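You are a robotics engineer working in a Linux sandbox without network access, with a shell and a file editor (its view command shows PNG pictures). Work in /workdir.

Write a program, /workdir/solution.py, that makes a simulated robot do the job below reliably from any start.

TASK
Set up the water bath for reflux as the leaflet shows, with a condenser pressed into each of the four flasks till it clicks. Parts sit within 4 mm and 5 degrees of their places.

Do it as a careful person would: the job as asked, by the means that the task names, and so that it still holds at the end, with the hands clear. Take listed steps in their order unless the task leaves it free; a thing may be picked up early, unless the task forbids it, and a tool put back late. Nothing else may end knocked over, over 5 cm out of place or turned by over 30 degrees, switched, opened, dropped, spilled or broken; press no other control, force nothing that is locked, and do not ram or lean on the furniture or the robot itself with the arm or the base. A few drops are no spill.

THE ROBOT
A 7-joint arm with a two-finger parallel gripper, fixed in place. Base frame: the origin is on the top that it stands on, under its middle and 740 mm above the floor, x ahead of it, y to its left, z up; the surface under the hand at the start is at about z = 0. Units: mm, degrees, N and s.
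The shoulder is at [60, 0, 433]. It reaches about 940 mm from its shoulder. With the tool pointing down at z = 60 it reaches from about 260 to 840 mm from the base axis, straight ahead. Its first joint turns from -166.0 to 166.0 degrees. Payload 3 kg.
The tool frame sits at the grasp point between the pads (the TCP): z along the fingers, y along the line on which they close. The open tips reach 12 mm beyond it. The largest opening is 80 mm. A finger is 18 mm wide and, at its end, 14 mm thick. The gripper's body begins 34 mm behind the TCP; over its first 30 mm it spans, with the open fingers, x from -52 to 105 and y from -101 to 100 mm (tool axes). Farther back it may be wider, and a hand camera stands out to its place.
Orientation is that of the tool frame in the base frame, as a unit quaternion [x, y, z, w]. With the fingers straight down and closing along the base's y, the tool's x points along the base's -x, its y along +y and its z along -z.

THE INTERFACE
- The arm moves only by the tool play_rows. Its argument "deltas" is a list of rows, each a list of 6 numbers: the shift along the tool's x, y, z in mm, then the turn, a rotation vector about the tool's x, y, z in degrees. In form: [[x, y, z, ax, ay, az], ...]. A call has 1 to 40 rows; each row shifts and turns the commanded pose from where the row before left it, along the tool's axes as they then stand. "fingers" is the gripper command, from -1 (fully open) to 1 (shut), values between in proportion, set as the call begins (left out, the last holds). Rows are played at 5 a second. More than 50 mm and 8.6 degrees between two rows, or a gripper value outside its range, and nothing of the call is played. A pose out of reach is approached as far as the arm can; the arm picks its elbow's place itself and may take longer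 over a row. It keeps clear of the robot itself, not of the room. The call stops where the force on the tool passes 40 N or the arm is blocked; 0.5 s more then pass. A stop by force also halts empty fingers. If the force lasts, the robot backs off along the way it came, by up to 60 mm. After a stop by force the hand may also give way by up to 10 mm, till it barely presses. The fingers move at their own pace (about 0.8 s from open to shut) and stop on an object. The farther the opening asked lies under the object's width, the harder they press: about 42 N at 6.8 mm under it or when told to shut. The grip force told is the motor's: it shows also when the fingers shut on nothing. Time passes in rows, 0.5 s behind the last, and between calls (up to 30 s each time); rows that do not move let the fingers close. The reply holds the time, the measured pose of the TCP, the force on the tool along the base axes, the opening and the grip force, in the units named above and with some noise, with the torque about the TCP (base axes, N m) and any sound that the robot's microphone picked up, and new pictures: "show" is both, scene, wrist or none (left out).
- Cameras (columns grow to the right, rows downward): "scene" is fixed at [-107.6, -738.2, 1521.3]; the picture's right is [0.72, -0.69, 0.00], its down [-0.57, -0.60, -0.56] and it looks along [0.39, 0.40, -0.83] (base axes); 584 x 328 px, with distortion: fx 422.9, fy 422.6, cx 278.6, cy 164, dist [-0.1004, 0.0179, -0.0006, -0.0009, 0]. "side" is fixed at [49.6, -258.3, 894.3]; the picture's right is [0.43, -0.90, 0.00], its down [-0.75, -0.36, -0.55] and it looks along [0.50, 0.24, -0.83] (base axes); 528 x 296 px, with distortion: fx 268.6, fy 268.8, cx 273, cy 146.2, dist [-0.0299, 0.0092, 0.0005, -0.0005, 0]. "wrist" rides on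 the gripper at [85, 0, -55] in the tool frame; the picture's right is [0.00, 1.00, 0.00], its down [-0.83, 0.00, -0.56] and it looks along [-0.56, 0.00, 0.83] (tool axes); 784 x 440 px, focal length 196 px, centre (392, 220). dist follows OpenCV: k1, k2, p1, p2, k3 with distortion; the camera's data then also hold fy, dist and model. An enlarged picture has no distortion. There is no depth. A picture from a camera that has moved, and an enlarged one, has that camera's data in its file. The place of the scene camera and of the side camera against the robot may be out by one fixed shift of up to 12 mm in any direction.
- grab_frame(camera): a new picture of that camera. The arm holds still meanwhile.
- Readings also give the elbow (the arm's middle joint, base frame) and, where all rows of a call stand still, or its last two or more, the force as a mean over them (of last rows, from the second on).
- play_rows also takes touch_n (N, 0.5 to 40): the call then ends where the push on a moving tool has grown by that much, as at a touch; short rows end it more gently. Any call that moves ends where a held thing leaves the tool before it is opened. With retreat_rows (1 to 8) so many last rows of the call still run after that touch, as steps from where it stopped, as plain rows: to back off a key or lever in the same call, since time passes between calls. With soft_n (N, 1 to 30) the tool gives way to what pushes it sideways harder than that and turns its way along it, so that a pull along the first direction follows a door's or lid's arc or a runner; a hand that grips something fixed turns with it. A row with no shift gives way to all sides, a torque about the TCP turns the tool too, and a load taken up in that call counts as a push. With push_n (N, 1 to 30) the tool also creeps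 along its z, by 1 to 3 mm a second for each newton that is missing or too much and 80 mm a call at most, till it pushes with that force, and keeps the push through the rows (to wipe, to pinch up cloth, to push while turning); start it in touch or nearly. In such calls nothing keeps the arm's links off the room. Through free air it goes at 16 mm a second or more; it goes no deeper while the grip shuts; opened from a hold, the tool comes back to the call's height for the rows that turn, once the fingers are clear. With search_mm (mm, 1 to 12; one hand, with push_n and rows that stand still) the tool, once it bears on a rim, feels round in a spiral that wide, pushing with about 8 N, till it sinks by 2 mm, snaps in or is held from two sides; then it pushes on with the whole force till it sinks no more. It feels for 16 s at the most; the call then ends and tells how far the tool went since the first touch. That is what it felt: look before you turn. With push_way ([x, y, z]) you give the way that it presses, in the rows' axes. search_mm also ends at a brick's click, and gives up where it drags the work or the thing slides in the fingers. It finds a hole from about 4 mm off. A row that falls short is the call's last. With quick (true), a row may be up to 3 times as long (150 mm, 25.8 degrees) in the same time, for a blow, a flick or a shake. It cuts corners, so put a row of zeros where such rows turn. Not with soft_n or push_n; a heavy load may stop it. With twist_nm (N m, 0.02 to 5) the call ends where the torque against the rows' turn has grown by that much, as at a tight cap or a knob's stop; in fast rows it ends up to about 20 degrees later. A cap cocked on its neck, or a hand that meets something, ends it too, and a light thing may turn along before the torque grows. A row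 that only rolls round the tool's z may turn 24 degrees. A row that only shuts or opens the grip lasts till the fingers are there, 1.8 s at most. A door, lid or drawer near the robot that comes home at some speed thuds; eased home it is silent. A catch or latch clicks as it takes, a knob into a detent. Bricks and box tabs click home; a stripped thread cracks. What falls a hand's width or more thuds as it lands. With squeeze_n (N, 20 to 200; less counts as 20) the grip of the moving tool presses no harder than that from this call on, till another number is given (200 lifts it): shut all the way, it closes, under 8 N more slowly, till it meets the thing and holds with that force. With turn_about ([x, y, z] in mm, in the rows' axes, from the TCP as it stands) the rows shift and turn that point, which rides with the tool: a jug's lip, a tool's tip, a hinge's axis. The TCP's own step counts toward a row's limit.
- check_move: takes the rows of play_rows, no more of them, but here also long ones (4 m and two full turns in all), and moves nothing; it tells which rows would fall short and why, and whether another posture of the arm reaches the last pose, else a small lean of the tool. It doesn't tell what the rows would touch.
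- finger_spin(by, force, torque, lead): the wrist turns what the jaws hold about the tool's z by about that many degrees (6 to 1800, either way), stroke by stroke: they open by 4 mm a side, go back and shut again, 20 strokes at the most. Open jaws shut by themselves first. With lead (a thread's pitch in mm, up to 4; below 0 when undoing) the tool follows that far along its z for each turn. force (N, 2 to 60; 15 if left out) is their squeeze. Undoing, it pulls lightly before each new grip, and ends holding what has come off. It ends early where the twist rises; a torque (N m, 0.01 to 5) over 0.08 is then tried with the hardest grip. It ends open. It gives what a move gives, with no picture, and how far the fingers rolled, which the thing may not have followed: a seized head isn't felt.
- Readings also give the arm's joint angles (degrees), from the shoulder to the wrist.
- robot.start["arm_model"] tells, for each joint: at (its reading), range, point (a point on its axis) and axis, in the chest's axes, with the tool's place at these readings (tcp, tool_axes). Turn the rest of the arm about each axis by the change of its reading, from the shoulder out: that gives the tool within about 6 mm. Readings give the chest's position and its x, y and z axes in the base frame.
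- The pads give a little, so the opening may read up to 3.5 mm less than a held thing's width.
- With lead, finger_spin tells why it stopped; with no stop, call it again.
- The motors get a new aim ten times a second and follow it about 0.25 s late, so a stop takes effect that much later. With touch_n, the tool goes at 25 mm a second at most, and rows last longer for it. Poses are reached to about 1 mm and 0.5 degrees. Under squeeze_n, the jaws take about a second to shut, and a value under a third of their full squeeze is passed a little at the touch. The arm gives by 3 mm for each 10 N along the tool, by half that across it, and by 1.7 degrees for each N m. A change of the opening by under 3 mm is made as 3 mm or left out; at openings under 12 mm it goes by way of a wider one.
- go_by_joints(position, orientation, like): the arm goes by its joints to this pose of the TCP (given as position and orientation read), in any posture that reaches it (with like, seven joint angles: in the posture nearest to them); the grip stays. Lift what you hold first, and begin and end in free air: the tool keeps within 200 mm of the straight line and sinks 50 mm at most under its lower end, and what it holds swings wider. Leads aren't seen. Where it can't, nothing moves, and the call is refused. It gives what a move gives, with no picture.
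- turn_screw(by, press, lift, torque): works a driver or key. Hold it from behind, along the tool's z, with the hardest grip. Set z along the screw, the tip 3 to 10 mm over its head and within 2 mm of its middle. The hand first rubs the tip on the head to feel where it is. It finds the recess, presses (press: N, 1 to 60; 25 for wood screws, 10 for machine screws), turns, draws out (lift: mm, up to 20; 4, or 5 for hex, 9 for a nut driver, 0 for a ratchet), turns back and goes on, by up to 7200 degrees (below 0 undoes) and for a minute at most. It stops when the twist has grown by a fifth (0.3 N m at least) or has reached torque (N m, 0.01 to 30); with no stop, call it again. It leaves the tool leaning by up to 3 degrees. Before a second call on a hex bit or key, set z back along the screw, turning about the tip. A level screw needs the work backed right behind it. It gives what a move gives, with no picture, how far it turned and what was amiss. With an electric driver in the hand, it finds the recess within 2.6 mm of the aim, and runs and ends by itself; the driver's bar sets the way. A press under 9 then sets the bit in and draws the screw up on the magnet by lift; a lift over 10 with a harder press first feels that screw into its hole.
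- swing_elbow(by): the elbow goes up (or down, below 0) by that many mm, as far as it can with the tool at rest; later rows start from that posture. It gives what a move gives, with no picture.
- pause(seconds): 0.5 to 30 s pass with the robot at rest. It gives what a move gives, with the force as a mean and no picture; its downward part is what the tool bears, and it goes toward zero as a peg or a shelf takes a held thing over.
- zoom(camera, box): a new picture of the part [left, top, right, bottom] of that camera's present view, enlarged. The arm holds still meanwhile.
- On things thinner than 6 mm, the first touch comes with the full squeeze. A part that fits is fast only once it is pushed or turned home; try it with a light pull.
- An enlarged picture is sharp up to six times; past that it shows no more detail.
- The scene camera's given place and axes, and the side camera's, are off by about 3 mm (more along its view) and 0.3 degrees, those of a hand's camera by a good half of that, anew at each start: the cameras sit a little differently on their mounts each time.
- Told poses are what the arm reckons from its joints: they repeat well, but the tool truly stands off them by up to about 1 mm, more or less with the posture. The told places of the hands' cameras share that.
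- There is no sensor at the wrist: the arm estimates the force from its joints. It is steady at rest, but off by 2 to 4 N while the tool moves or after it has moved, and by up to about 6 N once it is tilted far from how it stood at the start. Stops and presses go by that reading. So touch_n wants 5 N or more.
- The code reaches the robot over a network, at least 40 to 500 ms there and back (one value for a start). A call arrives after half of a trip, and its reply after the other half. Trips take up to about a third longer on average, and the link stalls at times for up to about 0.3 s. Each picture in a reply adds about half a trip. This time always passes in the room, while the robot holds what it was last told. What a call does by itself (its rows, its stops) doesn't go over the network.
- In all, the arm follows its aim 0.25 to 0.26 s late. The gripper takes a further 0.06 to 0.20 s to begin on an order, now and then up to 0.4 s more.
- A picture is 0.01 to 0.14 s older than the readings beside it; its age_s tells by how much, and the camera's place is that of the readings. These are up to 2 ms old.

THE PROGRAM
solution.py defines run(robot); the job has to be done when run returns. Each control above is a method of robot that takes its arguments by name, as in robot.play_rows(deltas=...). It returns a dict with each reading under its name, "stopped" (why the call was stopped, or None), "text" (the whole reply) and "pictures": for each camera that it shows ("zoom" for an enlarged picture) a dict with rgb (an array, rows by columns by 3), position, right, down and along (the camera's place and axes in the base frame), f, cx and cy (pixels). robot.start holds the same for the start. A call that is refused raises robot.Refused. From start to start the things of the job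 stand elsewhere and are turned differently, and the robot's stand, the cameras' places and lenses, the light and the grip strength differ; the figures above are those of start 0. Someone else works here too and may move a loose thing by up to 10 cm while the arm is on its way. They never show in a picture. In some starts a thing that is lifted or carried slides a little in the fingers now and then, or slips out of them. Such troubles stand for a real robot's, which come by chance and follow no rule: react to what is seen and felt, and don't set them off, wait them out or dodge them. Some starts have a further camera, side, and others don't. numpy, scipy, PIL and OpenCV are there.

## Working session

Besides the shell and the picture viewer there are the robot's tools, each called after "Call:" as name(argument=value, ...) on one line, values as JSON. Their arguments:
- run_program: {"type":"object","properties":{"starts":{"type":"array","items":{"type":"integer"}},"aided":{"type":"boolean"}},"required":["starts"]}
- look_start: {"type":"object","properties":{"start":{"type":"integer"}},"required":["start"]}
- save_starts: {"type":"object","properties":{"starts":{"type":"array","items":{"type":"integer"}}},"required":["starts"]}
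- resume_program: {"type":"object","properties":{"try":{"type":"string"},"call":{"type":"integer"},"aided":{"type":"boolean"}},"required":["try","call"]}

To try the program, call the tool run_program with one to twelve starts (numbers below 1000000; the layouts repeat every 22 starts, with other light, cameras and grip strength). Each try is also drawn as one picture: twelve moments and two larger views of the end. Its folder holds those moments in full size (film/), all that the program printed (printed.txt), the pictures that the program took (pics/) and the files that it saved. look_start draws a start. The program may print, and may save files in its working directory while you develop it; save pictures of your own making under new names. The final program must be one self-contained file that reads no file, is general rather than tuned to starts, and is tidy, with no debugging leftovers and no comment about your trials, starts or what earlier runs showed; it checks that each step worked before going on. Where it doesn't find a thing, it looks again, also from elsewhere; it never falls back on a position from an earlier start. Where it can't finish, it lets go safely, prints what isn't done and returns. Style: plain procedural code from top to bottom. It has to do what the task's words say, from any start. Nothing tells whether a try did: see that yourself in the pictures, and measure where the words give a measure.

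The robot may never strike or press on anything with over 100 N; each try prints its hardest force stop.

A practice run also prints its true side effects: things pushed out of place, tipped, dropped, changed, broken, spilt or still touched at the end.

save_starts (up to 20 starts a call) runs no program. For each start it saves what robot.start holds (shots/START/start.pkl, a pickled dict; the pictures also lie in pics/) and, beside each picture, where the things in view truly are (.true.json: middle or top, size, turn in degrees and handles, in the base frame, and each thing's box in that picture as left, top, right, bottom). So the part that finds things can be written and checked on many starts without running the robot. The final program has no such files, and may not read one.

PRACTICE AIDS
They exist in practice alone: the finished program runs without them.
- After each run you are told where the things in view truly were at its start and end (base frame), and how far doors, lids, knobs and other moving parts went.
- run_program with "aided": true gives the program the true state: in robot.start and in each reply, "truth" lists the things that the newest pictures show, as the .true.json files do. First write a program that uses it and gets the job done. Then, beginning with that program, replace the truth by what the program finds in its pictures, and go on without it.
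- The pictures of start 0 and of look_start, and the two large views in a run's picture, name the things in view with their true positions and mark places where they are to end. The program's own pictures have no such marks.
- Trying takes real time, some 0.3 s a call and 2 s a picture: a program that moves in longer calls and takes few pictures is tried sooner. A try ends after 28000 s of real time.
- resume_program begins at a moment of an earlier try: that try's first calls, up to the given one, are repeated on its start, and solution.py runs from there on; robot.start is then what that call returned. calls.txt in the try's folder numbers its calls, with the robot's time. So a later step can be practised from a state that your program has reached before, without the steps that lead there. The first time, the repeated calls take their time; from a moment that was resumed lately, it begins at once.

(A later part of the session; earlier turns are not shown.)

```bash
cd /workdir; cat dev/p1_base.py dev/p3_arm.py
```

```text
"""Sets up the water bath for reflux in the leaflet's order: rack, four flasks, cover,
four rings and the thermometer, four condensers.

Each part is found in the wrist camera's pictures by its outline, taken on a way planned round
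the other things, measured in the hand, lowered till it touches and checked once it is let go.
A flask that has fallen over is stood up again, if need be after pushing it into the open.

Units are mm, degrees and N. Frames are 4 x 4 matrices. The frame of a part lies under its
middle. A pose of the hand is (x, y, z, yaw, tilt), and its jaws always close level.
"""
import cv2
import numpy as np
from scipy.spatial.transform import Rotation

# ---------------------------------------------------------------- the parts

RIM = 104.0                                  # height of the bath's rim
BATH_OUT = (111.3, 103.4)                    # half sizes of the rim
BATH_IN = (98.2, 90.2)
SEATS = [(44.0, 44.0), (-44.0, 44.0), (44.0, -44.0), (-44.0, -44.0)]
PORT = (0.0, 76.0)                           # the thermometer's hole in the cover
# What the holder holds: the kind, its place along the holder and the height of its foot.
SLOTS = [("condenser", x, 36.0) for x in (-105.0, -55.0, -5.0, 45.0)] + [("thermometer", 100.0, 10.0)]

# Solids: (x, y, half length or radius, half width or None for a cylinder, foot, top).
SOLIDS = {
    "bath": [(104.5, 0, 6.5, 103, 0, RIM), (-104.5, 0, 6.5, 103, 0, RIM),
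             (0, 96.5, 111, 6.5, 0, RIM), (0, -96.5, 111, 6.5, 0, RIM)],
    "leaflet": [(0, 335 + 8 * k, 330, 100 - 8 * k, 0, 33 * k + 33) for k in range(8)],
    "rack": [(0, 0, 96, 88, 0, 12), (0, 0, 8, None, 12, 72)],
    "cover": [(0, 0, 107, 99, 0, 9), (0, 0, 10, None, 9, 36)],
    "flask": [(0, 0, 32, None, 0, 28), (0, 0, 27, None, 28, 50), (0, 0, 21, None, 50, 70),
              (0, 0, 15.5, None, 70, 110)],
    "ring": [(0, 0, 39, None, 0, 8), (0, 0, 22, None, 8, 23)],
    "holder": [(0, 0, 130, 40, 0, 62)],
    "condenser": [(0, 0, 11, None, 0, 26), (0, 0, 15, None, 26, 38), (0, 0, 12, None, 38, 142),
                  (0, 0, 10, None, 142, 176)],
    "thermometer": [(0, 0, 9, None, 52, 72), (0, 0, 4.5, None, 0, 181)],
}
TOPPLE = 99.0                                # a flask on its side has turned this far from upright
FALLEN = ("neck", "belly")                   # a flask on its side goes by the part that it is taken by
SOLIDS.update(dict.fromkeys(FALLEN, SOLIDS["flask"]))

# ---------------------------------------------------------------- frames

UPRIGHT = np.diag([-1.0, 1.0, -1.0])


def turn(axis, degrees):
    """The rotation matrices about x (0), y (1) or z (2) for one angle or an array of them."""
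    a = np.radians(np.asarray(degrees, float))
    i, j = (axis + 1) % 3, (axis + 2) % 3
    out = np.zeros(a.shape + (3, 3))
    out[..., axis, axis] = 1
    out[..., i, i] = out[..., j, j] = np.cos(a)
    out[..., j, i] = np.sin(a)
    out[..., i, j] = -np.sin(a)
    return out


def frame(position, rotation=np.eye(3)):
    position = np.asarray(position, float)
    out = np.zeros(position.shape[:-1] + (4, 4))
    out[..., :3, :3] = rotation
    out[..., :3, 3] = position
    out[..., 3, 3] = 1
    return out


def level_frame(x, y, z, yaw=0.0):
    return frame([x, y, z], turn(2, yaw))


def nudge(six):
    """A small shift (mm) and turn (degrees) as a frame."""
    return frame(six[:3], Rotation.from_rotvec(six[3:], degrees=True).as_matrix())


def carry_points(frames, points):
    """Points given in a frame, or in each of an array of frames, as they lie in the base frame."""
    return np.asarray(points, float) @ np.swapaxes(frames[..., :3, :3], -1, -2) + frames[..., None, :3, 3]


def yaw_of(f):
    return np.degrees(np.arctan2(f[1, 0], f[0, 0]))


def lean_of(f):
    return np.degrees(np.arccos(min(1.0, abs(f[2, 2]))))


def wrap(degrees, period=360.0):
    return (degrees + period / 2) % period - period / 2


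def heading(degrees):
    a = np.radians(degrees)
    return np.stack([np.cos(a), np.sin(a), 0 * a], -1)


def lying(place):
    """The frame of a flask that lies on its side, with its mouth towards the y of a level frame."""
    return place @ frame([0, -10, 32], turn(0, -TOPPLE))


def tool_frame(pose):
    """With no tilt the fingers point down and the camera looks towards `yaw`; a tilt above
    zero swings the fingers that way too."""
    pose = np.asarray(pose, float)
    return frame(pose[..., :3], turn(2, pose[..., 3]) @ turn(1, -pose[..., 4]) @ UPRIGHT)


# ---------------------------------------------------------------- the arm and what is in its way

SHOULDER = np.array([60.0, 0.0, 433.0])
LINKS = [(0, 333, 0), (0, 0, -90), (0, 316, 90), (82.5, 0, 90), (-82.5, 384, -90), (0, 0, 90), (88, 0, 90)]
FLANGE = 207.0                               # from the last joint to the tool's origin
JOINT_SIGN = np.array([1, 1, 1, -1, 1, -1, 1])
JOINT_ZERO = np.array([0, 0, 0, 0, 0, 180, 45])
JOINT_LOW = np.array([-160, -62, -80, 31, -110, -29, -204])        # the ranges that are used
JOINT_HIGH = np.array([160, 97, 80, 171, 110, 170, 114])
# Balls round the forearm and the wrist: the link, the middle in its frame, the radius.
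ARM_BALLS = np.array([
    (3, 0, 0, 30, 62), (3, -82, 90, 0, 60), (4, 0, 0, -220, 62), (4, 0, 55, -170, 46), (4, 0, 80, -110, 34),
    (4, 0, 88, -55, 36), (4, 0, 0, 0, 57), (4, 0, 40, 0, 54), (4, 0, 80, 0, 53), (5, 44, 10, 0, 52),
    (5, 88, 0, 0, 50), (5, 88, 35, 0, 50), (6, 0, 0, 75, 47), (6, 40, 40, 82, 32), (6, 58, 58, 82, 28)], float)
# The bench and the robot's stand, in the form of SOLIDS: plate, pedestal, foot, column and pole.
STAND = [(0, 0, 2000, 2000, -50, 0), (-25, 38, 177, 170, 68, 100), (0, 0, 112, None, 0, 68),
         (5, 0, 105, 98, 100, 240), (60, 0, 76, None, 100, 500), (-150, 150, 35, None, 100, 1500)]


def link_frames(joints):
    """The frames of the seven links and of the tool, for an array of postures."""
    angles = joints * JOINT_SIGN + JOINT_ZERO
    frames = [level_frame(60, 0, 100)]
    for i, (a, d, twist) in enumerate(LINKS):
        fixed = frame([a, 0, 0], turn(0, twist)) @ level_frame(0, 0, d)
        frames.append(frames[-1] @ fixed @ frame(np.zeros((len(joints), 3)), turn(2, angles[:, i])))
    return np.stack(frames[1:] + [frames[-1] @ level_frame(0, 0, FLANGE, 135)], 1)


def solve_joints(joints, tools, rounds):
    """Moves each posture, as little as may be, till the tool is at its frame. Tells which got
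    there with a steady wrist: one that is both straight and twisted may flip over."""
    joints = np.clip(joints, JOINT_LOW, JOINT_HIGH).astype(float)
    for left in range(rounds, -1, -1):
        frames = link_frames(joints)
        tool = frames[:, 7]
        twist = Rotation.from_matrix(tools[:, :3, :3] @ np.swapaxes(tool[:, :3, :3], 1, 2)).as_rotvec()
        error = np.c_[tools[:, :3, 3] - tool[:, :3, 3], 200 * twist]
        there = np.linalg.norm(error, axis=1) < 0.7
        if not left or there.all():
            return joints, there & ((np.abs(joints[:, 5]) > 15) | (np.abs(joints[:, 4]) < 25))
        axes = frames[:, :7, :3, 2] * JOINT_SIGN[:, None]
        slopes = np.concatenate([np.cross(axes, tool[:, None, :3, 3] - frames[:, :7, :3, 3]), 200 * axes], -1)
        for _ in range(2):
            pull = np.linalg.solve(np.swapaxes(slopes, 1, 2) @ slopes + 40 * np.eye(6), error[..., None])
            step = np.degrees(slopes @ pull)[..., 0]
            slopes = slopes * ~(((joints >= JOINT_HIGH) & (step > 0)) | ((joints <= JOINT_LOW) & (step < 0)))[..., None]
        step *= np.minimum(1, 20 / (np.abs(step).max(1, keepdims=True) + 1e-9))
        joints = np.clip(joints + step, JOINT_LOW, JOINT_HIGH)


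def bearing(points):
    """The direction of points from the shoulder."""
    return np.degrees(np.arctan2(points[..., 1], points[..., 0] - SHOULDER[0]))


def radius_of(points):
    """The level distance of points from the shoulder."""
    return np.hypot(points[..., 0] - SHOULDER[0], points[..., 1])


def yaws_at(point, step):
    """The yaws that the wrist can take at a point."""
    return bearing(np.asarray(point, float)) + np.arange(-105, 196, step)


def postures(poses, swing=0.0):
    """Postures with the elbow up, swung to one side by about `swing`; and which poses they reach."""
    seeds = np.zeros((len(poses), 7))
    far = np.clip((radius_of(poses) - 300) / 550, 0, 1)
    seeds[:, 0] = bearing(poses) - 0.6 * swing * (1 - far)
    seeds[:, 1] = 5 + 55 * far
    seeds[:, 2] = swing
    seeds[:, 3] = 145 - 75 * far
    seeds[:, 4] = -swing * far
    seeds[:, 5] = 35
    seeds[:, 6] = bearing(poses) - poses[:, 3]
    return solve_joints(seeds, tool_frame(poses), 30)


def strain(joints):
    """A cost for postures that are twisted or near the ends of the joints."""
    room = np.minimum(joints - JOINT_LOW, JOINT_HIGH - joints)
    cramped = np.maximum(1 - room / [15, 12, 15, 18, 30, 15, 20], 0)
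    return 14 * (cramped ** 2).sum(1) + 0.06 * np.abs(joints[:, [2, 4]]).sum(1)


def block_points(x, y, z, pitch=9.0):
    """Points on the faces of a block, given by its ranges."""
    ticks = [np.linspace(a, b, int(np.ceil(abs(b - a) / pitch)) + 1) for a, b in (x, y, z)]
    points = np.stack(np.meshgrid(*ticks), -1).reshape(-1, 3)
    return points[np.isclose(points[..., None], np.array([x, y, z], float)).any((1, 2))]


def hand_points(gap):
    """Points on the hand, in the tool's frame: body, side box, camera with its bracket, fingers."""
    body = block_points((-1, 1), (-102, 102), (-34, -100))
    body = np.vstack([body, block_points((-0.5, 0.5), (-102, 102), (-34, -34))])
    body[:, 0] *= np.interp(-body[:, 2], [34, 100], [20, 32])
    camera = carry_points(CAMERA_IN_TOOL, block_points((-14, 14), (-14, 14), (-25, 0)))
    blocks = [body, block_points((-53, -31), (-16, 16), (-43, -80)), camera,
              block_points((30, 75), (-7, 7), (-70, -92), 14)]
    for s in (-1, 1):
        blocks.append(block_points((-9, 9), (s * gap / 2, s * (gap / 2 + 14)), (12, -8)))
        blocks.append(block_points((-10, 10), (s * (gap / 2 + 6), s * (gap / 2 + 26)), (-17, -34)))
    return np.vstack(blocks)


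def part_points(kind):
    """Points on a part, in its own frame."""
    points = []
    for x, y, a, b, foot, top in SOLIDS[kind]:
        if b is None:
            heights = np.linspace(foot, top, int((top - foot) / 15) + 2)
            points += [heading(np.arange(0, 360, 30.0)) * a + [x, y, z] for z in heights]
        else:
            points.append(block_points((x - a, x + a), (y - b, y + b), (foot, top), 12.0))
    return np.vstack(points)


def solids_of(things, stand=True):
    """The solids of some things, as (frame, solid)."""
    solids = [(np.eye(4), solid) for solid in STAND] if stand else []
    return solids + [(thing["place"], solid) for thing in things for solid in SOLIDS[thing["kind"]]]


def clearance(points, solids, radii=0.0, enough=40.0):
    """For each set of points or balls (sets x points x 3), its least distance to the solids."""
    flat = points.reshape(-1, 3)
    radii = np.broadcast_to(radii, points.shape[:2]).ravel()
    least = np.full(len(flat), enough)
    low = flat[:, 2] - radii
    for place, (x, y, a, b, foot, top) in solids:
        middle = place[:3, 3] + place[:3, :3] @ [x, y, (foot + top) / 2]
        size = np.hypot(a, b or 0) + (top - foot) / 2 * abs(1 - place[2, 2] ** 2) ** 0.5 + enough + radii.max()
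        near = np.flatnonzero(low < middle[2] + (top - foot) / 2 + a * abs(1 - place[2, 2] ** 2) ** 0.5 + enough)
        near = near[(np.abs(flat[near, :2] - middle[:2]) < size).all(1)]
        local = np.abs((flat[near] - middle) @ place[:3, :3])
        if b is None:
            out = np.c_[np.hypot(local[:, 0], local[:, 1]) - a, local[:, 2] - (top - foot) / 2]
        else:
            out = local - [a, b, (top - foot) / 2]
        distance = np.linalg.norm(np.maximum(out, 0), axis=1) + np.minimum(out.max(1), 0)
        least[near] = np.minimum(least[near], distance - radii[near])
    return least.reshape(points.shape[:2]).min(1)


def hand_clearance(poses, gap, solids):
    return clearance(carry_points(tool_frame(poses), hand_points(gap)), solids)


def arm_clearance(joints, solids):
    frames = link_frames(joints)[:, ARM_BALLS[:, 0].astype(int)]
    middles = (frames[..., :3, :3] @ ARM_BALLS[:, 1:4, None])[..., 0] + frames[..., :3, 3]
    return clearance(middles, solids, ARM_BALLS[:, 4])


def along(waypoints, step, turn_step):
    """Poses along straight legs between waypoints, without the first."""
    poses = []
    for a, b in zip(waypoints, waypoints[1:]):
        a, b = np.asarray(a, float), np.asarray(b, float)
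        n = int(max(np.linalg.norm(b[:3] - a[:3]) / step, np.linalg.norm(b[3:] - a[3:]) / turn_step)) + 1
        poses.append(np.linspace(a, b, n + 1)[1:])
    return np.vstack(poses)


def follow(joints, waypoints):
    """The postures that the arm takes along a way, or None where it cannot follow."""
    taken = [np.asarray(joints, float)]
    for pose in along(waypoints, 25, 10):
        solved, there = solve_joints(taken[-1][None], tool_frame(pose[None]), 8)
        if not there[0] or np.abs(solved[0] - taken[-1]).max() > 35:
            return None
        taken.append(solved[0])
    return np.array(taken)


def raised(pose, by):
    return np.asarray(pose, float) + [0, 0, by, 0, 0]


def at_height(pose, z):
    return np.r_[pose[:2], z, pose[3:]]
```

```bash
cd /workdir; cat dev/p3b_plan.py
```

```text
# ---------------------------------------------------------------- planning a part's way

HIGH = 385.0                                 # the fingers clear everything from this height on
PAD = 3.0                                    # the pads' middle lies this far beyond the tool's origin
STANDOFF = 60.0                              # a part is looked at from this far over its grip
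FIRST_LIFT = 1.5                             # a part is lifted this far before it is eased aside
# For each kind: its width where it is held, the jaws' opening round it, the heights at which it
# can be held (the best first), the lift that frees it, how far it may lean in the hand, and the
# height over its goal at which it is looked at in the hand.
HOLD = {"rack": dict(width=16, gap=44, heights=(60, 66), free=10, lean=4, hover=104),
        "flask": dict(width=28, gap=54, heights=(89, 93, 97), free=10, lean=12, hover=104),
        "cover": dict(width=20, gap=44, heights=(26, 30), free=10, lean=4, hover=62),
        "ring": dict(width=44, gap=62, heights=(20, 22), free=10, lean=12, hover=120),
        "thermometer": dict(width=7, gap=26, heights=(156, 162, 169, 176), free=62, lean=12, hover=75),
        "condenser": dict(width=18, gap=38, heights=(153, 158, 164), free=36, lean=12, hover=75),
        "neck": dict(width=28, gap=42, heights=(87, 95), free=10, lean=90, hover=50),
        "belly": dict(width=60, gap=78, heights=(20, 10), free=10, lean=90, hover=50)}


def grip_poses(place, grips):
    """The hand's poses on a part. A grip is (yaw, tilt, the height of the pads on the
    part, how far they stop short of its axis)."""
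    yaws, tilts, heights, short = np.asarray(grips, float).T
    poses = np.c_[place[:3, 3] - (short * np.sign(tilts))[:, None] * heading(yaws), yaws, tilts]
    poses[:, :3] += heights[:, None] * place[:3, 2] - PAD * tool_frame(poses)[:, :3, 2]
    return poses


def rate(kind, place, grips, solids):
    """The costs of grips on a part at a place, endless where they cannot be had, and their postures."""
    poses, gap = grip_poses(place, grips), HOLD[kind]["gap"]
    cost, best, room = np.full(len(poses), np.inf), np.zeros((len(poses), 7)), np.full(len(poses), np.nan)
    cramp = 0.4 * np.maximum(350 - radius_of(tool_frame(poses)[:, :3] @ [0, 0, -FLANGE, 1]), 0)
    for swing in (0, 35, -35):
        left = np.flatnonzero(~(room < -1.5))
        if not len(left):
            break
        joints, there = postures(poses[left], swing)
        left, joints = left[there], joints[there]
        new = left[np.isnan(room[left])]
        if len(new):
            own = hand_clearance(poses[new], gap, [(place, solid) for solid in SOLIDS[kind]])
            room[new] = np.where(own > 0.8, hand_clearance(poses[new], gap, solids), -np.inf)
        if len(left):
            least = np.minimum(room[left], arm_clearance(joints, solids) - 3)
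            price = strain(joints) + cramp[left] + 0.02 * np.abs(poses[left, 4]) * np.maximum(25 - joints[:, 5], 0)
            price = np.where(least >= -1.5, price + 160 / np.maximum(least + 3, 1), np.inf)
            better = price < cost[left]
            cost[left[better]], best[left[better]] = price[better], joints[better]
    return cost, best


def room_at(poses, points, solids):
    """The clearance of points that ride with the tool, for each pose."""
    return clearance(carry_points(tool_frame(poses), points), solids)


def passable(joints, way, points, solids, margin):
    """Whether the arm can follow a way with room to spare."""
    if room_at(along(way, 12, 5), points, solids).min() < margin:
        return False
    taken = follow(joints, way)
    if taken is None:
        return False
    room = arm_clearance(taken, solids)
    return room.min() > min(margin, room[0] - 2)


def climb(pose, joints, points, solids):
    """Ever higher ways from a pose, each with its last posture: straight up, or aside where that is barred."""
    around = [np.array((x, y, 0)) for x in (-1, 0, 1) for y in (-1, 0, 1) if x or y]
    steps = around + [2 * step + (0, 0, 2) for step in around + [np.zeros(3, int)]]
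    spin = turn(2, bearing(pose))
    room = min(room_at(pose[None], points, solids)[0], arm_clearance(joints[None], solids)[0])
    queue, seen, top = [(0.0, [pose], joints, np.zeros(3, int), room)], set(), -np.inf
    for _ in range(120):
        if not queue or top > 500:
            return
        queue.sort(key=lambda entry: -entry[0])
        cost, way, joints, cell, room = queue.pop()
        if way[-1][2] > top:
            top = way[-1][2]
            yield way, joints
        new = np.array([step for step in steps if tuple(cell + step) not in seen])
        if not len(new):
            continue
        seen.update(tuple(cell + step) for step in new)
        poses = way[-1] + np.c_[10 * new @ spin.T, np.zeros((len(new), 2))]
        solved, there = solve_joints(np.tile(joints, (len(new), 1)), tool_frame(poses), 8)
        rooms = np.min([room_at(poses, points, solids), room_at((poses + way[-1]) / 2, points, solids),
                        arm_clearance(solved, solids)], 0)
        for i in np.flatnonzero(there & (rooms > min(7, room - 1.5)) & (np.abs(solved - joints).max(1) < 20)):
            straight = len(way) > 1 and np.allclose(np.cross(way[-1][:3] - way[-2][:3], poses[i, :3] - way[-1][:3]), 0)
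            queue.append((cost + 0.5 * np.hypot(*new[i, :2]) - new[i, 2] + 4 / max(rooms[i], 4),
                          way[:len(way) - straight] + [poses[i]], solved[i], cell + new[i], max(room, rooms[i])))


def way_in(kind, pose, joints, solids):
    """The open hand's way from on high down to over a grip, the posture that it starts from,
    and the one that it reaches the grip with."""
    points, over = hand_points(HOLD[kind]["gap"]), raised(pose, STANDOFF)
    margin = min(8, room_at(pose[None], points, solids)[0] - 1.5, arm_clearance(joints[None], solids)[0] - 4)
    if passable(joints, [pose, over], points, solids, margin):
        for way, top in climb(over, follow(joints, [pose, over])[-1], points, solids):
            if way[-1][2] >= HIGH:
                taken = follow(top, way[::-1] + [pose])
                if taken is not None and arm_clearance(taken, solids).min() > margin:
                    return way[::-1], top, taken[-1]
                break
    return None, None, None


def ease(part, solids):
    """The shift along the bench that gets a part out from under or against what stands beside it."""
    points = carry_points(part["place"], part_points(part["kind"]))
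    if points[:, 2].min() > 3:
        return np.zeros(3)
    shifts = np.vstack([np.zeros(3)] + [far * heading(np.arange(0, 360, 22.5)) for far in (5, 10, 15)])
    room = clearance(points + shifts[:, None], solids[1:], enough=7.0)
    return shifts[np.argmax(room - 0.3 * np.linalg.norm(shifts, axis=1))]


def way_across(part, start, end, joints, solids):
    """The lowest way on which a part gets from its place to over the hand's pose `end`."""
    kind = part["kind"]
    held = carry_points(np.linalg.inv(tool_frame(start)) @ part["place"], part_points(kind))
    points = np.vstack([hand_points(HOLD[kind]["width"]), held])
    eased = raised(start, FIRST_LIFT) + np.r_[ease(part, solids), 0, 0]
    clear, over = raised(eased, HOLD[kind]["free"]), raised(end, HOLD[kind]["hover"])
    taken = follow(joints, [start, eased, clear])
    for way, top in climb(clear, taken[-1], points, solids) if taken is not None else ():
        cross = [at_height(over, max(way[-1][2], over[2])), over]
        if (passable(top, way[-1:] + cross[:1], points, solids, 24)
                and room_at(along(cross, 12, 5), points, solids).min() > 5):
            return [raised(start, FIRST_LIFT), eased] + way + cross
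    return None


def pairings(part, goal, tilt, solids):
    """The grips of one tilt that serve both at a part's place and at a goal, as (cost, grip at
    the place, grip at the goal, posture at the place)."""
    kind, place = part["kind"], part["place"]
    heights = HOLD[kind]["heights"]
    yaws = yaws_at(place[:3, 3], 15 if tilt < 15 else 6)
    shorts = (0, 5) if tilt > 15 else 0
    grips = np.stack(np.meshgrid(yaws, sorted({tilt, -tilt}), heights, shorts, indexing="ij"), -1).reshape(-1, 4)
    take, joints = rate(kind, place, grips, solids)
    take += 0.5 * tilt + 0.3 * (grips[:, 1] < -15) * tilt + 6 * np.searchsorted(heights, grips[:, 2]) + grips[:, 3]
    if kind in ROUND:
        swivel = wrap(bearing(goal[:3, 3]) - bearing(place[:3, 3]))
        turning = 0.03 * np.abs(yaws[:, None] - yaws)
    else:
        swivel = wrap(yaw_of(goal) - yaw_of(place), 180 if kind == "rack" else 360)
        turning = np.where(np.eye(len(yaws)), 0, np.inf)
    ends = grips + [swivel, 0, 0, 0]
    put = np.full(len(ends), np.inf)
    needed = np.tile(np.isfinite(take).reshape(len(yaws), -1).any(0), len(yaws))
    if needed.any():
        put[needed] = rate(kind, goal, ends[needed], solids)[0]
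    total = put.reshape(1, len(yaws), -1) + turning[..., None]
    cost = take + total.min(1).ravel()
    end_yaws = (yaws + swivel)[total.argmin(1).ravel()]
    return [(cost[i], grips[i], np.r_[end_yaws[i], grips[i, 1:]], joints[i]) for i in np.flatnonzero(np.isfinite(cost))]


def plan_for(part, grip, joints, goal, end_grip, solids):
    """The whole way of hand and part for a grip and its posture, or None where there is none."""
    start, end = grip_poses(part["place"], [grip])[0], grip_poses(goal, [end_grip])[0]
    down, top, joints = way_in(part["kind"], start, joints, solids)
    across = down and way_across(part, start, end, joints, solids)
    return across and {"grip": grip, "down": down, "joints": top, "start": start, "across": across, "goal": goal}


def plans(things, part, goal):
    """Ways to take a part to a goal, the best first. Grips like one that has been tried fall behind."""
    solids = solids_of([thing for thing in things if thing is not part])
    options = []
    for tilt in (0, 7, 14, 19, 23, 27, 30, 33, 37, 41, 46, 51, 56, np.inf):
        for _ in range(3 if tilt < np.inf else 40):
            options.sort(key=lambda option: -option[0])
            if not options or options[-1][0] > 0.5 * tilt + 32:
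                break
            _, grip, end_grip, joints = options.pop()
            plan = plan_for(part, grip, joints, goal, end_grip, solids)
            if plan:
                yield plan
            options = [(cost + 4 * (abs(other[0] - grip[0]) < 20), other, *rest) for cost, other, *rest in options]
        if tilt < np.inf:
            options += pairings(part, goal, tilt, solids)


def fallen_grips(kind, place):
    """The grips across a flask on its side. With the first half, the camera looks towards its mouth."""
    middle = bearing(place[:3, 3]) + 45
    yaws = middle + wrap(yaw_of(place) + np.array([90, 270]) - middle)
    choices = np.meshgrid(yaws, np.arange(-56, 57, 7), HOLD[kind]["heights"], 0, indexing="ij")
    return np.stack(choices, -1).reshape(-1, 4)


def has_room(place, solids):
    """Whether a flask can be set down at a place on the bench."""
    return clearance(carry_points(place, part_points("flask"))[None], solids[1:])[0] > 10


def standing_ends(spots, solids):
    """For each grip on a fallen flask's neck, the best way to stand it on one of some spots, as
    (cost, goal, grip at the goal)."""
    grips = fallen_grips("neck", np.eye(4))
    grips[:, 1] += np.repeat([TOPPLE, -TOPPLE], len(grips) // 2)
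    ends = [(np.inf, None, None)] * len(grips)
    for spot in spots:
        yaws = yaws_at(spot, 20)
        for i in np.flatnonzero(np.abs(grips[:, 1]) < 85) if has_room(frame(spot), solids) else ():
            choices = np.c_[yaws, np.tile(grips[i, 1:], (len(yaws), 1))]
            cost = rate("neck", frame(spot), choices, solids)[0] + 0.5 * abs(grips[i, 1])
            best = cost.argmin()
            if cost[best] < ends[i][0]:
                ends[i] = cost[best], level_frame(*spot, yaws[best] + 90), choices[best]
    return ends


def lying_goals(spots, standing, solids):
    """Where a flask could lie so that it can be stood up from there, as (cost, goal), the best first."""
    goals = []
    for spot in spots:
        for yaw in range(0, 360, 30):
            goal = lying(level_frame(*spot, yaw) @ level_frame(0, -44, 0))
            if has_room(goal, solids):
                cost = rate("neck", goal, fallen_grips("neck", goal), solids)[0] + [end[0] for end in standing]
                goals.append((cost.min(), goal))
    return sorted((goal for goal in goals if np.isfinite(goal[0])), key=lambda goal: goal[0])


def righting_plans(things, flask, spots):
    """Ways to stand a fallen flask on one of some spots; after them, ways to lay it where that can be done."""
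    kind, solids = flask["kind"], solids_of(things)
    grips = fallen_grips(kind, flask["place"])
    take, joints = rate(kind, flask["place"], grips, solids)
    if not np.isfinite(take).any():
        return
    standing = standing_ends(spots, solids)

    def cheapest(ends, count):
        cost = take + [end[0] for end in ends]
        return (plan_for(flask, grips[i], joints[i], *ends[i][1:], solids)
                for i in np.argsort(cost)[:count] if np.isfinite(cost[i]))

    if kind == "neck":
        yield from filter(None, cheapest(standing, 6))
    for _, goal in lying_goals(spots, standing, solids)[:8]:
        end_grips = fallen_grips(kind, goal)
        put = rate(kind, goal, end_grips, solids)[0] + 0.2 * np.abs(grips[:, 1])
        yield from filter(None, cheapest([(cost, goal, grip) for cost, grip in zip(put, end_grips)], 3))


# ---------------------------------------------------------------- planning a push
# Points and directions on the bench are complex numbers here.

ROD = 11.0                                   # radius of a condenser's foot, which does the pushing
APEX = 186.0                                 # a fallen flask rolls round a point this far along its axis
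# A fallen flask from above, as discs. Its foot is at 0 and its mouth towards 1.
DISC_MIDDLES = np.array([11 - 20j, 11, 11 + 20j, 32, 55, 75, 96])
DISC_RADII = np.array([11, 11, 11, 25, 18, 14, 15])
# Where the rod can touch it. Pushed from the side it rolls, pushed from an end it slides.
TOUCHES = np.array([32 + 38j, 32 - 38j, 75 + 26j, 75 - 26j, -ROD, 111 + ROD])
ROLLS = np.array([1, -1, 1, -1, 0, 0]) / 160
SLIDES = np.array([0, 0, 0, 0, 1, -1])
STROKES = np.arange(-10, 200, 5.0)           # how far the rod has gone since it touched


def distance_map(solids, centre, z):
    """The distances to some solids at a height round a point, as a function."""
    ticks = np.arange(-400, 401, 2.0)
    x, y = np.meshgrid(centre.real + ticks, centre.imag + ticks, indexing="ij")
    room = clearance(np.c_[x.ravel(), y.ravel(), np.full(x.size, z)][:, None], solids, enough=125.0).reshape(x.shape)

    def look_up(points):
        offsets = (points - centre).real, (points - centre).imag
        return room[tuple(np.clip(np.rint(offset / 2) + 200, 0, 400).astype(int) for offset in offsets)]

    return look_up


def pushed(feet, axes, obstacles):
    """What each touch and stroke does to fallen flasks. Returns their new feet and axes, and
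    where there is room and reach for that."""
    spins = np.exp(1j * ROLLS[:, None] * STROKES)
    feet = feet[..., None, None] + axes[..., None, None] * (APEX * (1 - spins) + SLIDES[:, None] * STROKES)
    axes = axes[..., None, None] * spins
    rods = feet + axes * TOUCHES[:, None]
    room = (obstacles(feet[..., None] + axes[..., None] * DISC_MIDDLES) - DISC_RADII).min(-1)
    free = (STROKES <= 0) | (room > np.minimum(room[..., STROKES == 0], 0) - 3)
    free &= (obstacles(rods) > ROD + 4) & (np.abs(rods - SHOULDER[0]) < 995)
    return feet, axes, np.logical_and.accumulate(free, -1) & (STROKES > 10)


def strokes(things, place, bath):
    """Pushes that leave a fallen flask's neck easier to get at, at once or after one more, as
    (start, end), the best first."""
    solids = solids_of(things)[1:]
    foot, axis = np.array(complex(*place[:2, 3])), np.array(np.exp(1j * np.angle(complex(*place[:2, 2]))))
    low, tall = distance_map(solids, foot, 5.0), distance_map(solids, foot, 60.0)

    def merit(feet, axes):
        necks = feet + 90 * axes
        front = ((feet + 35 * axes - complex(*bath[:2, 3])) / complex(*bath[:2, 1])).real
        return (tall(necks) + np.minimum(low(necks), 45) + np.minimum(front + 150, 0) - 300 * (front < -230)
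                - np.maximum(np.abs(np.abs(necks - SHOULDER[0]) - 530) - 200, 0))

    feet, axes, free = pushed(foot, axis, low)
    *later, still_free = pushed(feet, axes, low)
    one = np.where(free, merit(feet, axes) - 0.05 * STROKES, -np.inf)
    two = np.where(still_free, merit(*later) - 0.05 * STROKES, -np.inf).max((2, 3)) - 0.05 * STROKES
    gains = np.where(free & (two > one.max() + 20), (one + two) / 2, one) - merit(foot, axis)
    rods = feet + axes * TOUCHES[:, None]
    return [(rods[i, 0], rods[i, gains[i].argmax()]) for i in np.argsort(-gains.max(1)) if gains[i].max() > 3]


def push_way(things, place, bath, hold, pose, joints):
    """The hand's way from a high pose down, along a stroke and back, when it holds a condenser upright.
    The condenser leans out as far as the stroke needs it to."""
    solids, flask = solids_of(things), [(place, solid) for solid in SOLIDS["flask"]]
    points = np.vstack([hand_points(HOLD["condenser"]["width"]), carry_points(hold, part_points("condenser"))])
    choices = np.meshgrid((0, 25, -25, 50, -50, 90, -90, 130, 155, 180), (0, 15, 30, 45))
    yaws, leans = (choice.ravel() for choice in choices)
    tilts = pose[4] + np.where(yaws > 90, -leans, leans)
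    for first, last in strokes(things, place, bath):
        ahead = np.angle(first - SHOULDER[0], deg=True)
        run_up = 0.5 * leans * (first - last) / abs(first - last)
        start, end = (np.c_[feet.real, feet.imag, 9 + 0.18 * leans, ahead + yaws, tilts]
                      for feet in (first + run_up, np.full(len(yaws), last)))
        for poses in (start, end):
            poses[:, :3] -= tool_frame(poses)[:, :3, :3] @ hold[:3, 3]
        fits = postures(start)[1] & (room_at(start, points, solids + flask) > 4) & (room_at(end, points, solids) > 4)
        for a, b in zip(start[fits][:4], end[fits]):
            way = [at_height(a, pose[2]), a, b, b + 8 * (a - b) / np.linalg.norm(a - b), at_height(b, pose[2]), pose]
            if passable(joints, [pose] + way, points, solids, 4):
                return way
    return None
```

```bash
cd /workdir; cat dev/p4_move.py
```

```text
# ---------------------------------------------------------------- moving and looking


class Trouble(Exception):
    """A step has not worked."""


class OutOfReach(Trouble):
    """The hand cannot get to a part."""


def call(job, control, **arguments):
    """Uses one of the robot's controls."""
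    try:
        return getattr(job["robot"], control)(**arguments)
    except job["robot"].Refused as why:
        raise Trouble(f"{control} was refused: {why}")


def heed(job, reply):
    """Takes note of a reply's readings."""
    job["reply"] = reply
    job["tool"] = frame(reply["position"], Rotation.from_quat(reply["orientation"]).as_matrix())
    job["joints"] = np.array(reply["joint angles"], float)
    job["clicks"] += any(word in str(reply.get("heard")) for word in ("snap", "click"))
    return reply


def true_pose(job):
    """The pose that the hand is at, with its yaw counted as the wrist has turned."""
    tool = job["tool"]
    yaw = np.degrees(np.arctan2(-tool[0, 1], tool[1, 1]))
    near = job["pose"][3] if "pose" in job else bearing(tool[:3, 3]) - job["joints"][6]
    return np.r_[tool[:3, 3], near + wrap(yaw - near), np.degrees(np.arctan2(tool[:3, 2] @ heading(yaw), -tool[2, 2]))]


def rows_along(start, poses):
    """The rows that take the tool from the frame `start` through some poses."""
    frames = [start] + list(tool_frame(poses))
    steps = [np.linalg.inv(a) @ b for a, b in zip(frames, frames[1:])]
    return [np.r_[s[:3, 3], Rotation.from_matrix(s[:3, :3]).as_rotvec(degrees=True)].tolist() for s in steps]


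def travel(job, waypoints, speed=200.0, **options):
    """Moves the hand through waypoints. Returns why it was stopped, or None."""
    poses = along([job["pose"]] + list(waypoints), speed / 5, min(7.5, speed / 16))
    for first in range(0, len(poses), 40):
        batch = poses[first:first + 40]
        reply = heed(job, call(job, "play_rows", deltas=rows_along(job["aim"], batch), **options))
        job["pose"], job["aim"] = batch[-1], tool_frame(batch[-1])
        if reply["stopped"] or np.linalg.norm(job["tool"][:3, 3] - batch[-1, :3]) > 12:
            job["pose"], job["aim"] = true_pose(job), job["tool"]
            return reply["stopped"] or "the arm fell short"
    return None


def glide(job, waypoints, speed=200.0, **options):
    """Moves the hand through free air and lets it come to rest."""
    stopped = travel(job, list(waypoints) + [waypoints[-1]], speed, **options)
    if stopped:
        raise Trouble(stopped)


def set_jaws(job, gap):
    """A jolt can halt the fingers, so the order is repeated till it has run through."""
    for _ in range(3):
        if not travel(job, [job["pose"]], fingers=1 - gap / 40):
            return


def in_reach(job, waypoints):
    rows = rows_along(job["aim"], along([job["pose"]] + list(waypoints), 70, 20))
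    return "every row is in reach" in call(job, "check_move", deltas=rows[:40])["text"]


def swing_to(job, pose, joints):
    """Goes from one high pose to another by the joints."""
    tool = tool_frame(pose)
    reply = heed(job, call(job, "go_by_joints", position=tool[:3, 3].tolist(), like=np.asarray(joints).tolist(),
                           orientation=Rotation.from_matrix(tool[:3, :3]).as_quat().tolist()))
    job["pose"], job["aim"] = np.array(pose, float), tool
    if reply["stopped"]:
        job["pose"], job["aim"] = true_pose(job), job["tool"]
        raise Trouble(reply["stopped"])


def snap(job, points=None):
    """A picture from the wrist camera: the whole view, or enlarged as far as shows the points."""
    if points is None:
        raw = call(job, "grab_frame", camera="wrist")["pictures"]["wrist"]
    else:
        lens = job["lens"]
        pixels = project(dict(lens, camera=job["tool"] @ CAMERA_IN_TOOL @ job["mount"]), np.asarray(points, float))[0]
        whole = np.array(lens["hidden"].shape[::-1], float)
        low, high = np.clip(pixels.min(0) - 4, 0, whole), np.clip(pixels.max(0) + 4, 0, whole)
        half = whole / 2 * np.clip(((high - low) / whole).max(), 1 / 6, 0.95)
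        middle = np.clip((low + high) / 2, half, whole - half)
        raw = call(job, "zoom", camera="wrist", box=np.r_[middle - half, middle + half].tolist())["pictures"]["zoom"]
    picture = develop(raw, job["white"], job["mount"], job["bloom"])
    hide_hand(picture, job["reply"]["finger_gap"])
    return picture


def patch(point, half):
    return box_corners(-half, half, -half, half, 0, 0) + point


def view(job, target, slant, yaw=None, height=HIGH):
    """Takes the camera to where it sees a point `slant` degrees from the vertical, looking
    towards `yaw` if that is given and can be done."""
    choices = np.meshgrid(yaws_at(target, 15), [0, -12, -24, 12], slant + np.array([0, 10, 20, -12]))
    yaws, tilts, slants = (choice.ravel() for choice in choices)
    poses = np.c_[np.zeros((len(yaws), 2)), np.full(len(yaws), height), yaws, tilts]
    eyes = (tool_frame(poses) @ CAMERA_IN_TOOL)[:, :3, 3]
    back = (eyes[:, 2] - target[2]) * np.tan(np.radians(slants))
    poses[:, :2] = (target - back[:, None] * heading(yaws) - eyes)[:, :2]
    joints, there = postures(poses)
    cost = strain(joints) + np.abs(tilts) * 0.2 + np.abs(slants - slant) * 0.5
    cost += np.maximum(np.abs(slants - tilts - 22) - 14, 0)
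    cost += np.abs(joints - job["joints"]).max(1) * 0.04 if yaw is None else np.abs(wrap(yaws - yaw)) * 0.5
    there &= hand_clearance(poses, 80, solids_of([])) > 20
    for i in np.flatnonzero(there)[np.argsort(cost[there])][:4]:
        try:
            swing_to(job, poses[i], joints[i])
            return heed(job, call(job, "pause", seconds=0.5))
        except Trouble:
            continue
    raise Trouble("no place to look from is in reach")
```

```bash
cd /workdir; cat dev/p5_stock.py
```

```text
# ---------------------------------------------------------------- knowing where things are

LOOSE = {"holder": 1, "rack": 1, "cover": 1, "flask": 4, "ring": 4}       # what stands on the bench
# Points of the bench to look at, in the bath's frame.
BENCH = [(-260, 0, 0), (290, -40, 0), (0, -190, 0), (260, -200, 0), (260, 120, 0),
         (-240, -170, 0), (-240, 130, 0), (430, -60, 0), (-400, 0, 0)]


def new_thing(kind, place, **more):
    """A thing on the bench. It later gets its `home` in the bath and its `hold` in the tool's frame."""
    return {"kind": kind, "place": place, "done": False, "failures": 0, **more}


def things_of(job, kind, done=None):
    return [thing for thing in job["things"] if thing["kind"] == kind and done in (None, thing["done"])]


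def apart(a, b):
    """The level distance between two frames."""
    return np.linalg.norm(a[:2, 3] - b[:2, 3])


def behind_others(job, picture, part):
    """The picture, with all other things as what may hide a part."""
    others = [thing for thing in job["things"] if thing["kind"] != "leaflet" and thing is not part]
    return dict(picture, solids=solids_of(others))


def find_bath(job):
    """Finds the bath, and from it how the wrist camera sits on its mount."""
    ahead = bearing(job["pose"])
    for side in (0, 45, -45, 90, -90, 135, -135):
        middle = SHOULDER * [1, 1, 0] + 520 * heading(ahead + side)
        try:
            view(job, middle, 15, ahead + side, 480)
            found = detect(snap(job), "bath", middle, 400)
            if found:
                return study_bath(job, found[0][1])
        except Trouble:
            continue
    raise Trouble("the bath was not found")


def study_bath(job, bath):
    """Measures the bath from all four sides. Its frame has the blue label at -y."""
    top = bath[:3, 3] + [0, 0, RIM]
    pictures = []
    for side in (0, 90, 180, 270):
        view(job, top, 30, yaw_of(bath) + side)
        pictures.append(snap(job, patch(top, 130)))
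        if side in (0, 180):
            high = job["pose"]
            glide(job, [np.r_[top[:2], 270, high[3], -10]])
            pictures.append(snap(job, patch(top, 130)))
            glide(job, [high])
    mount, bloom, bath, agree = calibrate(pictures, bath)
    blue = label_side(pictures, bath)
    note(job, "bath", place=bath, agree=agree, blue=blue, mount=mount[:3, 3], bloom=bloom)
    if agree < 0.5 or abs(blue) < 0.02:
        raise Trouble("this is not the bath")
    job["mount"], job["bloom"] = mount, bloom
    job["bath"] = bath @ level_frame(0, 0, 0, 180 * (blue < 0))
    job["things"] += [new_thing(kind, job["bath"], done=True) for kind in ("bath", "leaflet")]


def follow_holder(job, holder):
    """Puts what stands in the holder at its slots."""
    if not things_of(job, "condenser"):
        job["things"] += [new_thing(kind, None, slot=level_frame(x, 0, foot)) for kind, x, foot in SLOTS]
    for thing in job["things"]:
        if "slot" in thing:
            thing["place"] = holder["place"] @ thing["slot"]


def in_bath(job, place):
    return apart(place, job["bath"]) < 125


def is_vacant(job, kind, place):
    """Whether a part could stand at a place on the bench."""
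    footprint = carry_points(place, part_points(kind) * [0.8, 0.8, 0] + [0, 0, 3])
    solids = solids_of([thing for thing in job["things"] if thing["kind"] != "leaflet"], stand=False)
    return clearance(footprint[None], solids)[0] > 0 and not in_bath(job, place)


def take_stock(job, picture, centre, half):
    """Brings the list of things that wait on the bench up to date with a picture."""
    for thing in list(job["things"]):
        if thing["kind"] in LOOSE and not thing["done"] and np.abs(thing["place"][:2, 3] - centre[:2]).max() < half:
            place, score, shown = refine(behind_others(job, picture, thing), thing["kind"], thing["place"], 5)
            if shown > 0.6 and score > 0.85 * SEARCH[thing["kind"]][4]:
                thing["place"] = place
            elif shown > 0.8:
                job["things"] = [other for other in job["things"] if other is not thing]
    for kind, count in LOOSE.items():
        for score, place in detect(picture, kind, centre, half) if len(things_of(job, kind, True)) < count else ():
            if (len(things_of(job, kind)) < count or score > 0.8) and is_vacant(job, kind, place):
                job["things"].append(new_thing(kind, place))
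    for holder in things_of(job, "holder")[-1:]:
        follow_holder(job, holder)
    note(job, "stock", centre=centre, half=half)


def look_at(job, point, slant=24):
    """Looks at the bench round a point and takes stock there."""
    view(job, point, slant)
    take_stock(job, snap(job, patch(point, 220)), point, 240)


def look_round(job, slant=24):
    """Looks at the bench on all sides of the bath till every part is accounted for."""
    for point in carry_points(job["bath"], BENCH):
        if all(len(things_of(job, kind)) >= count for kind, count in LOOSE.items()):
            return
        try:
            look_at(job, point, slant)
        except Trouble:
            continue
```

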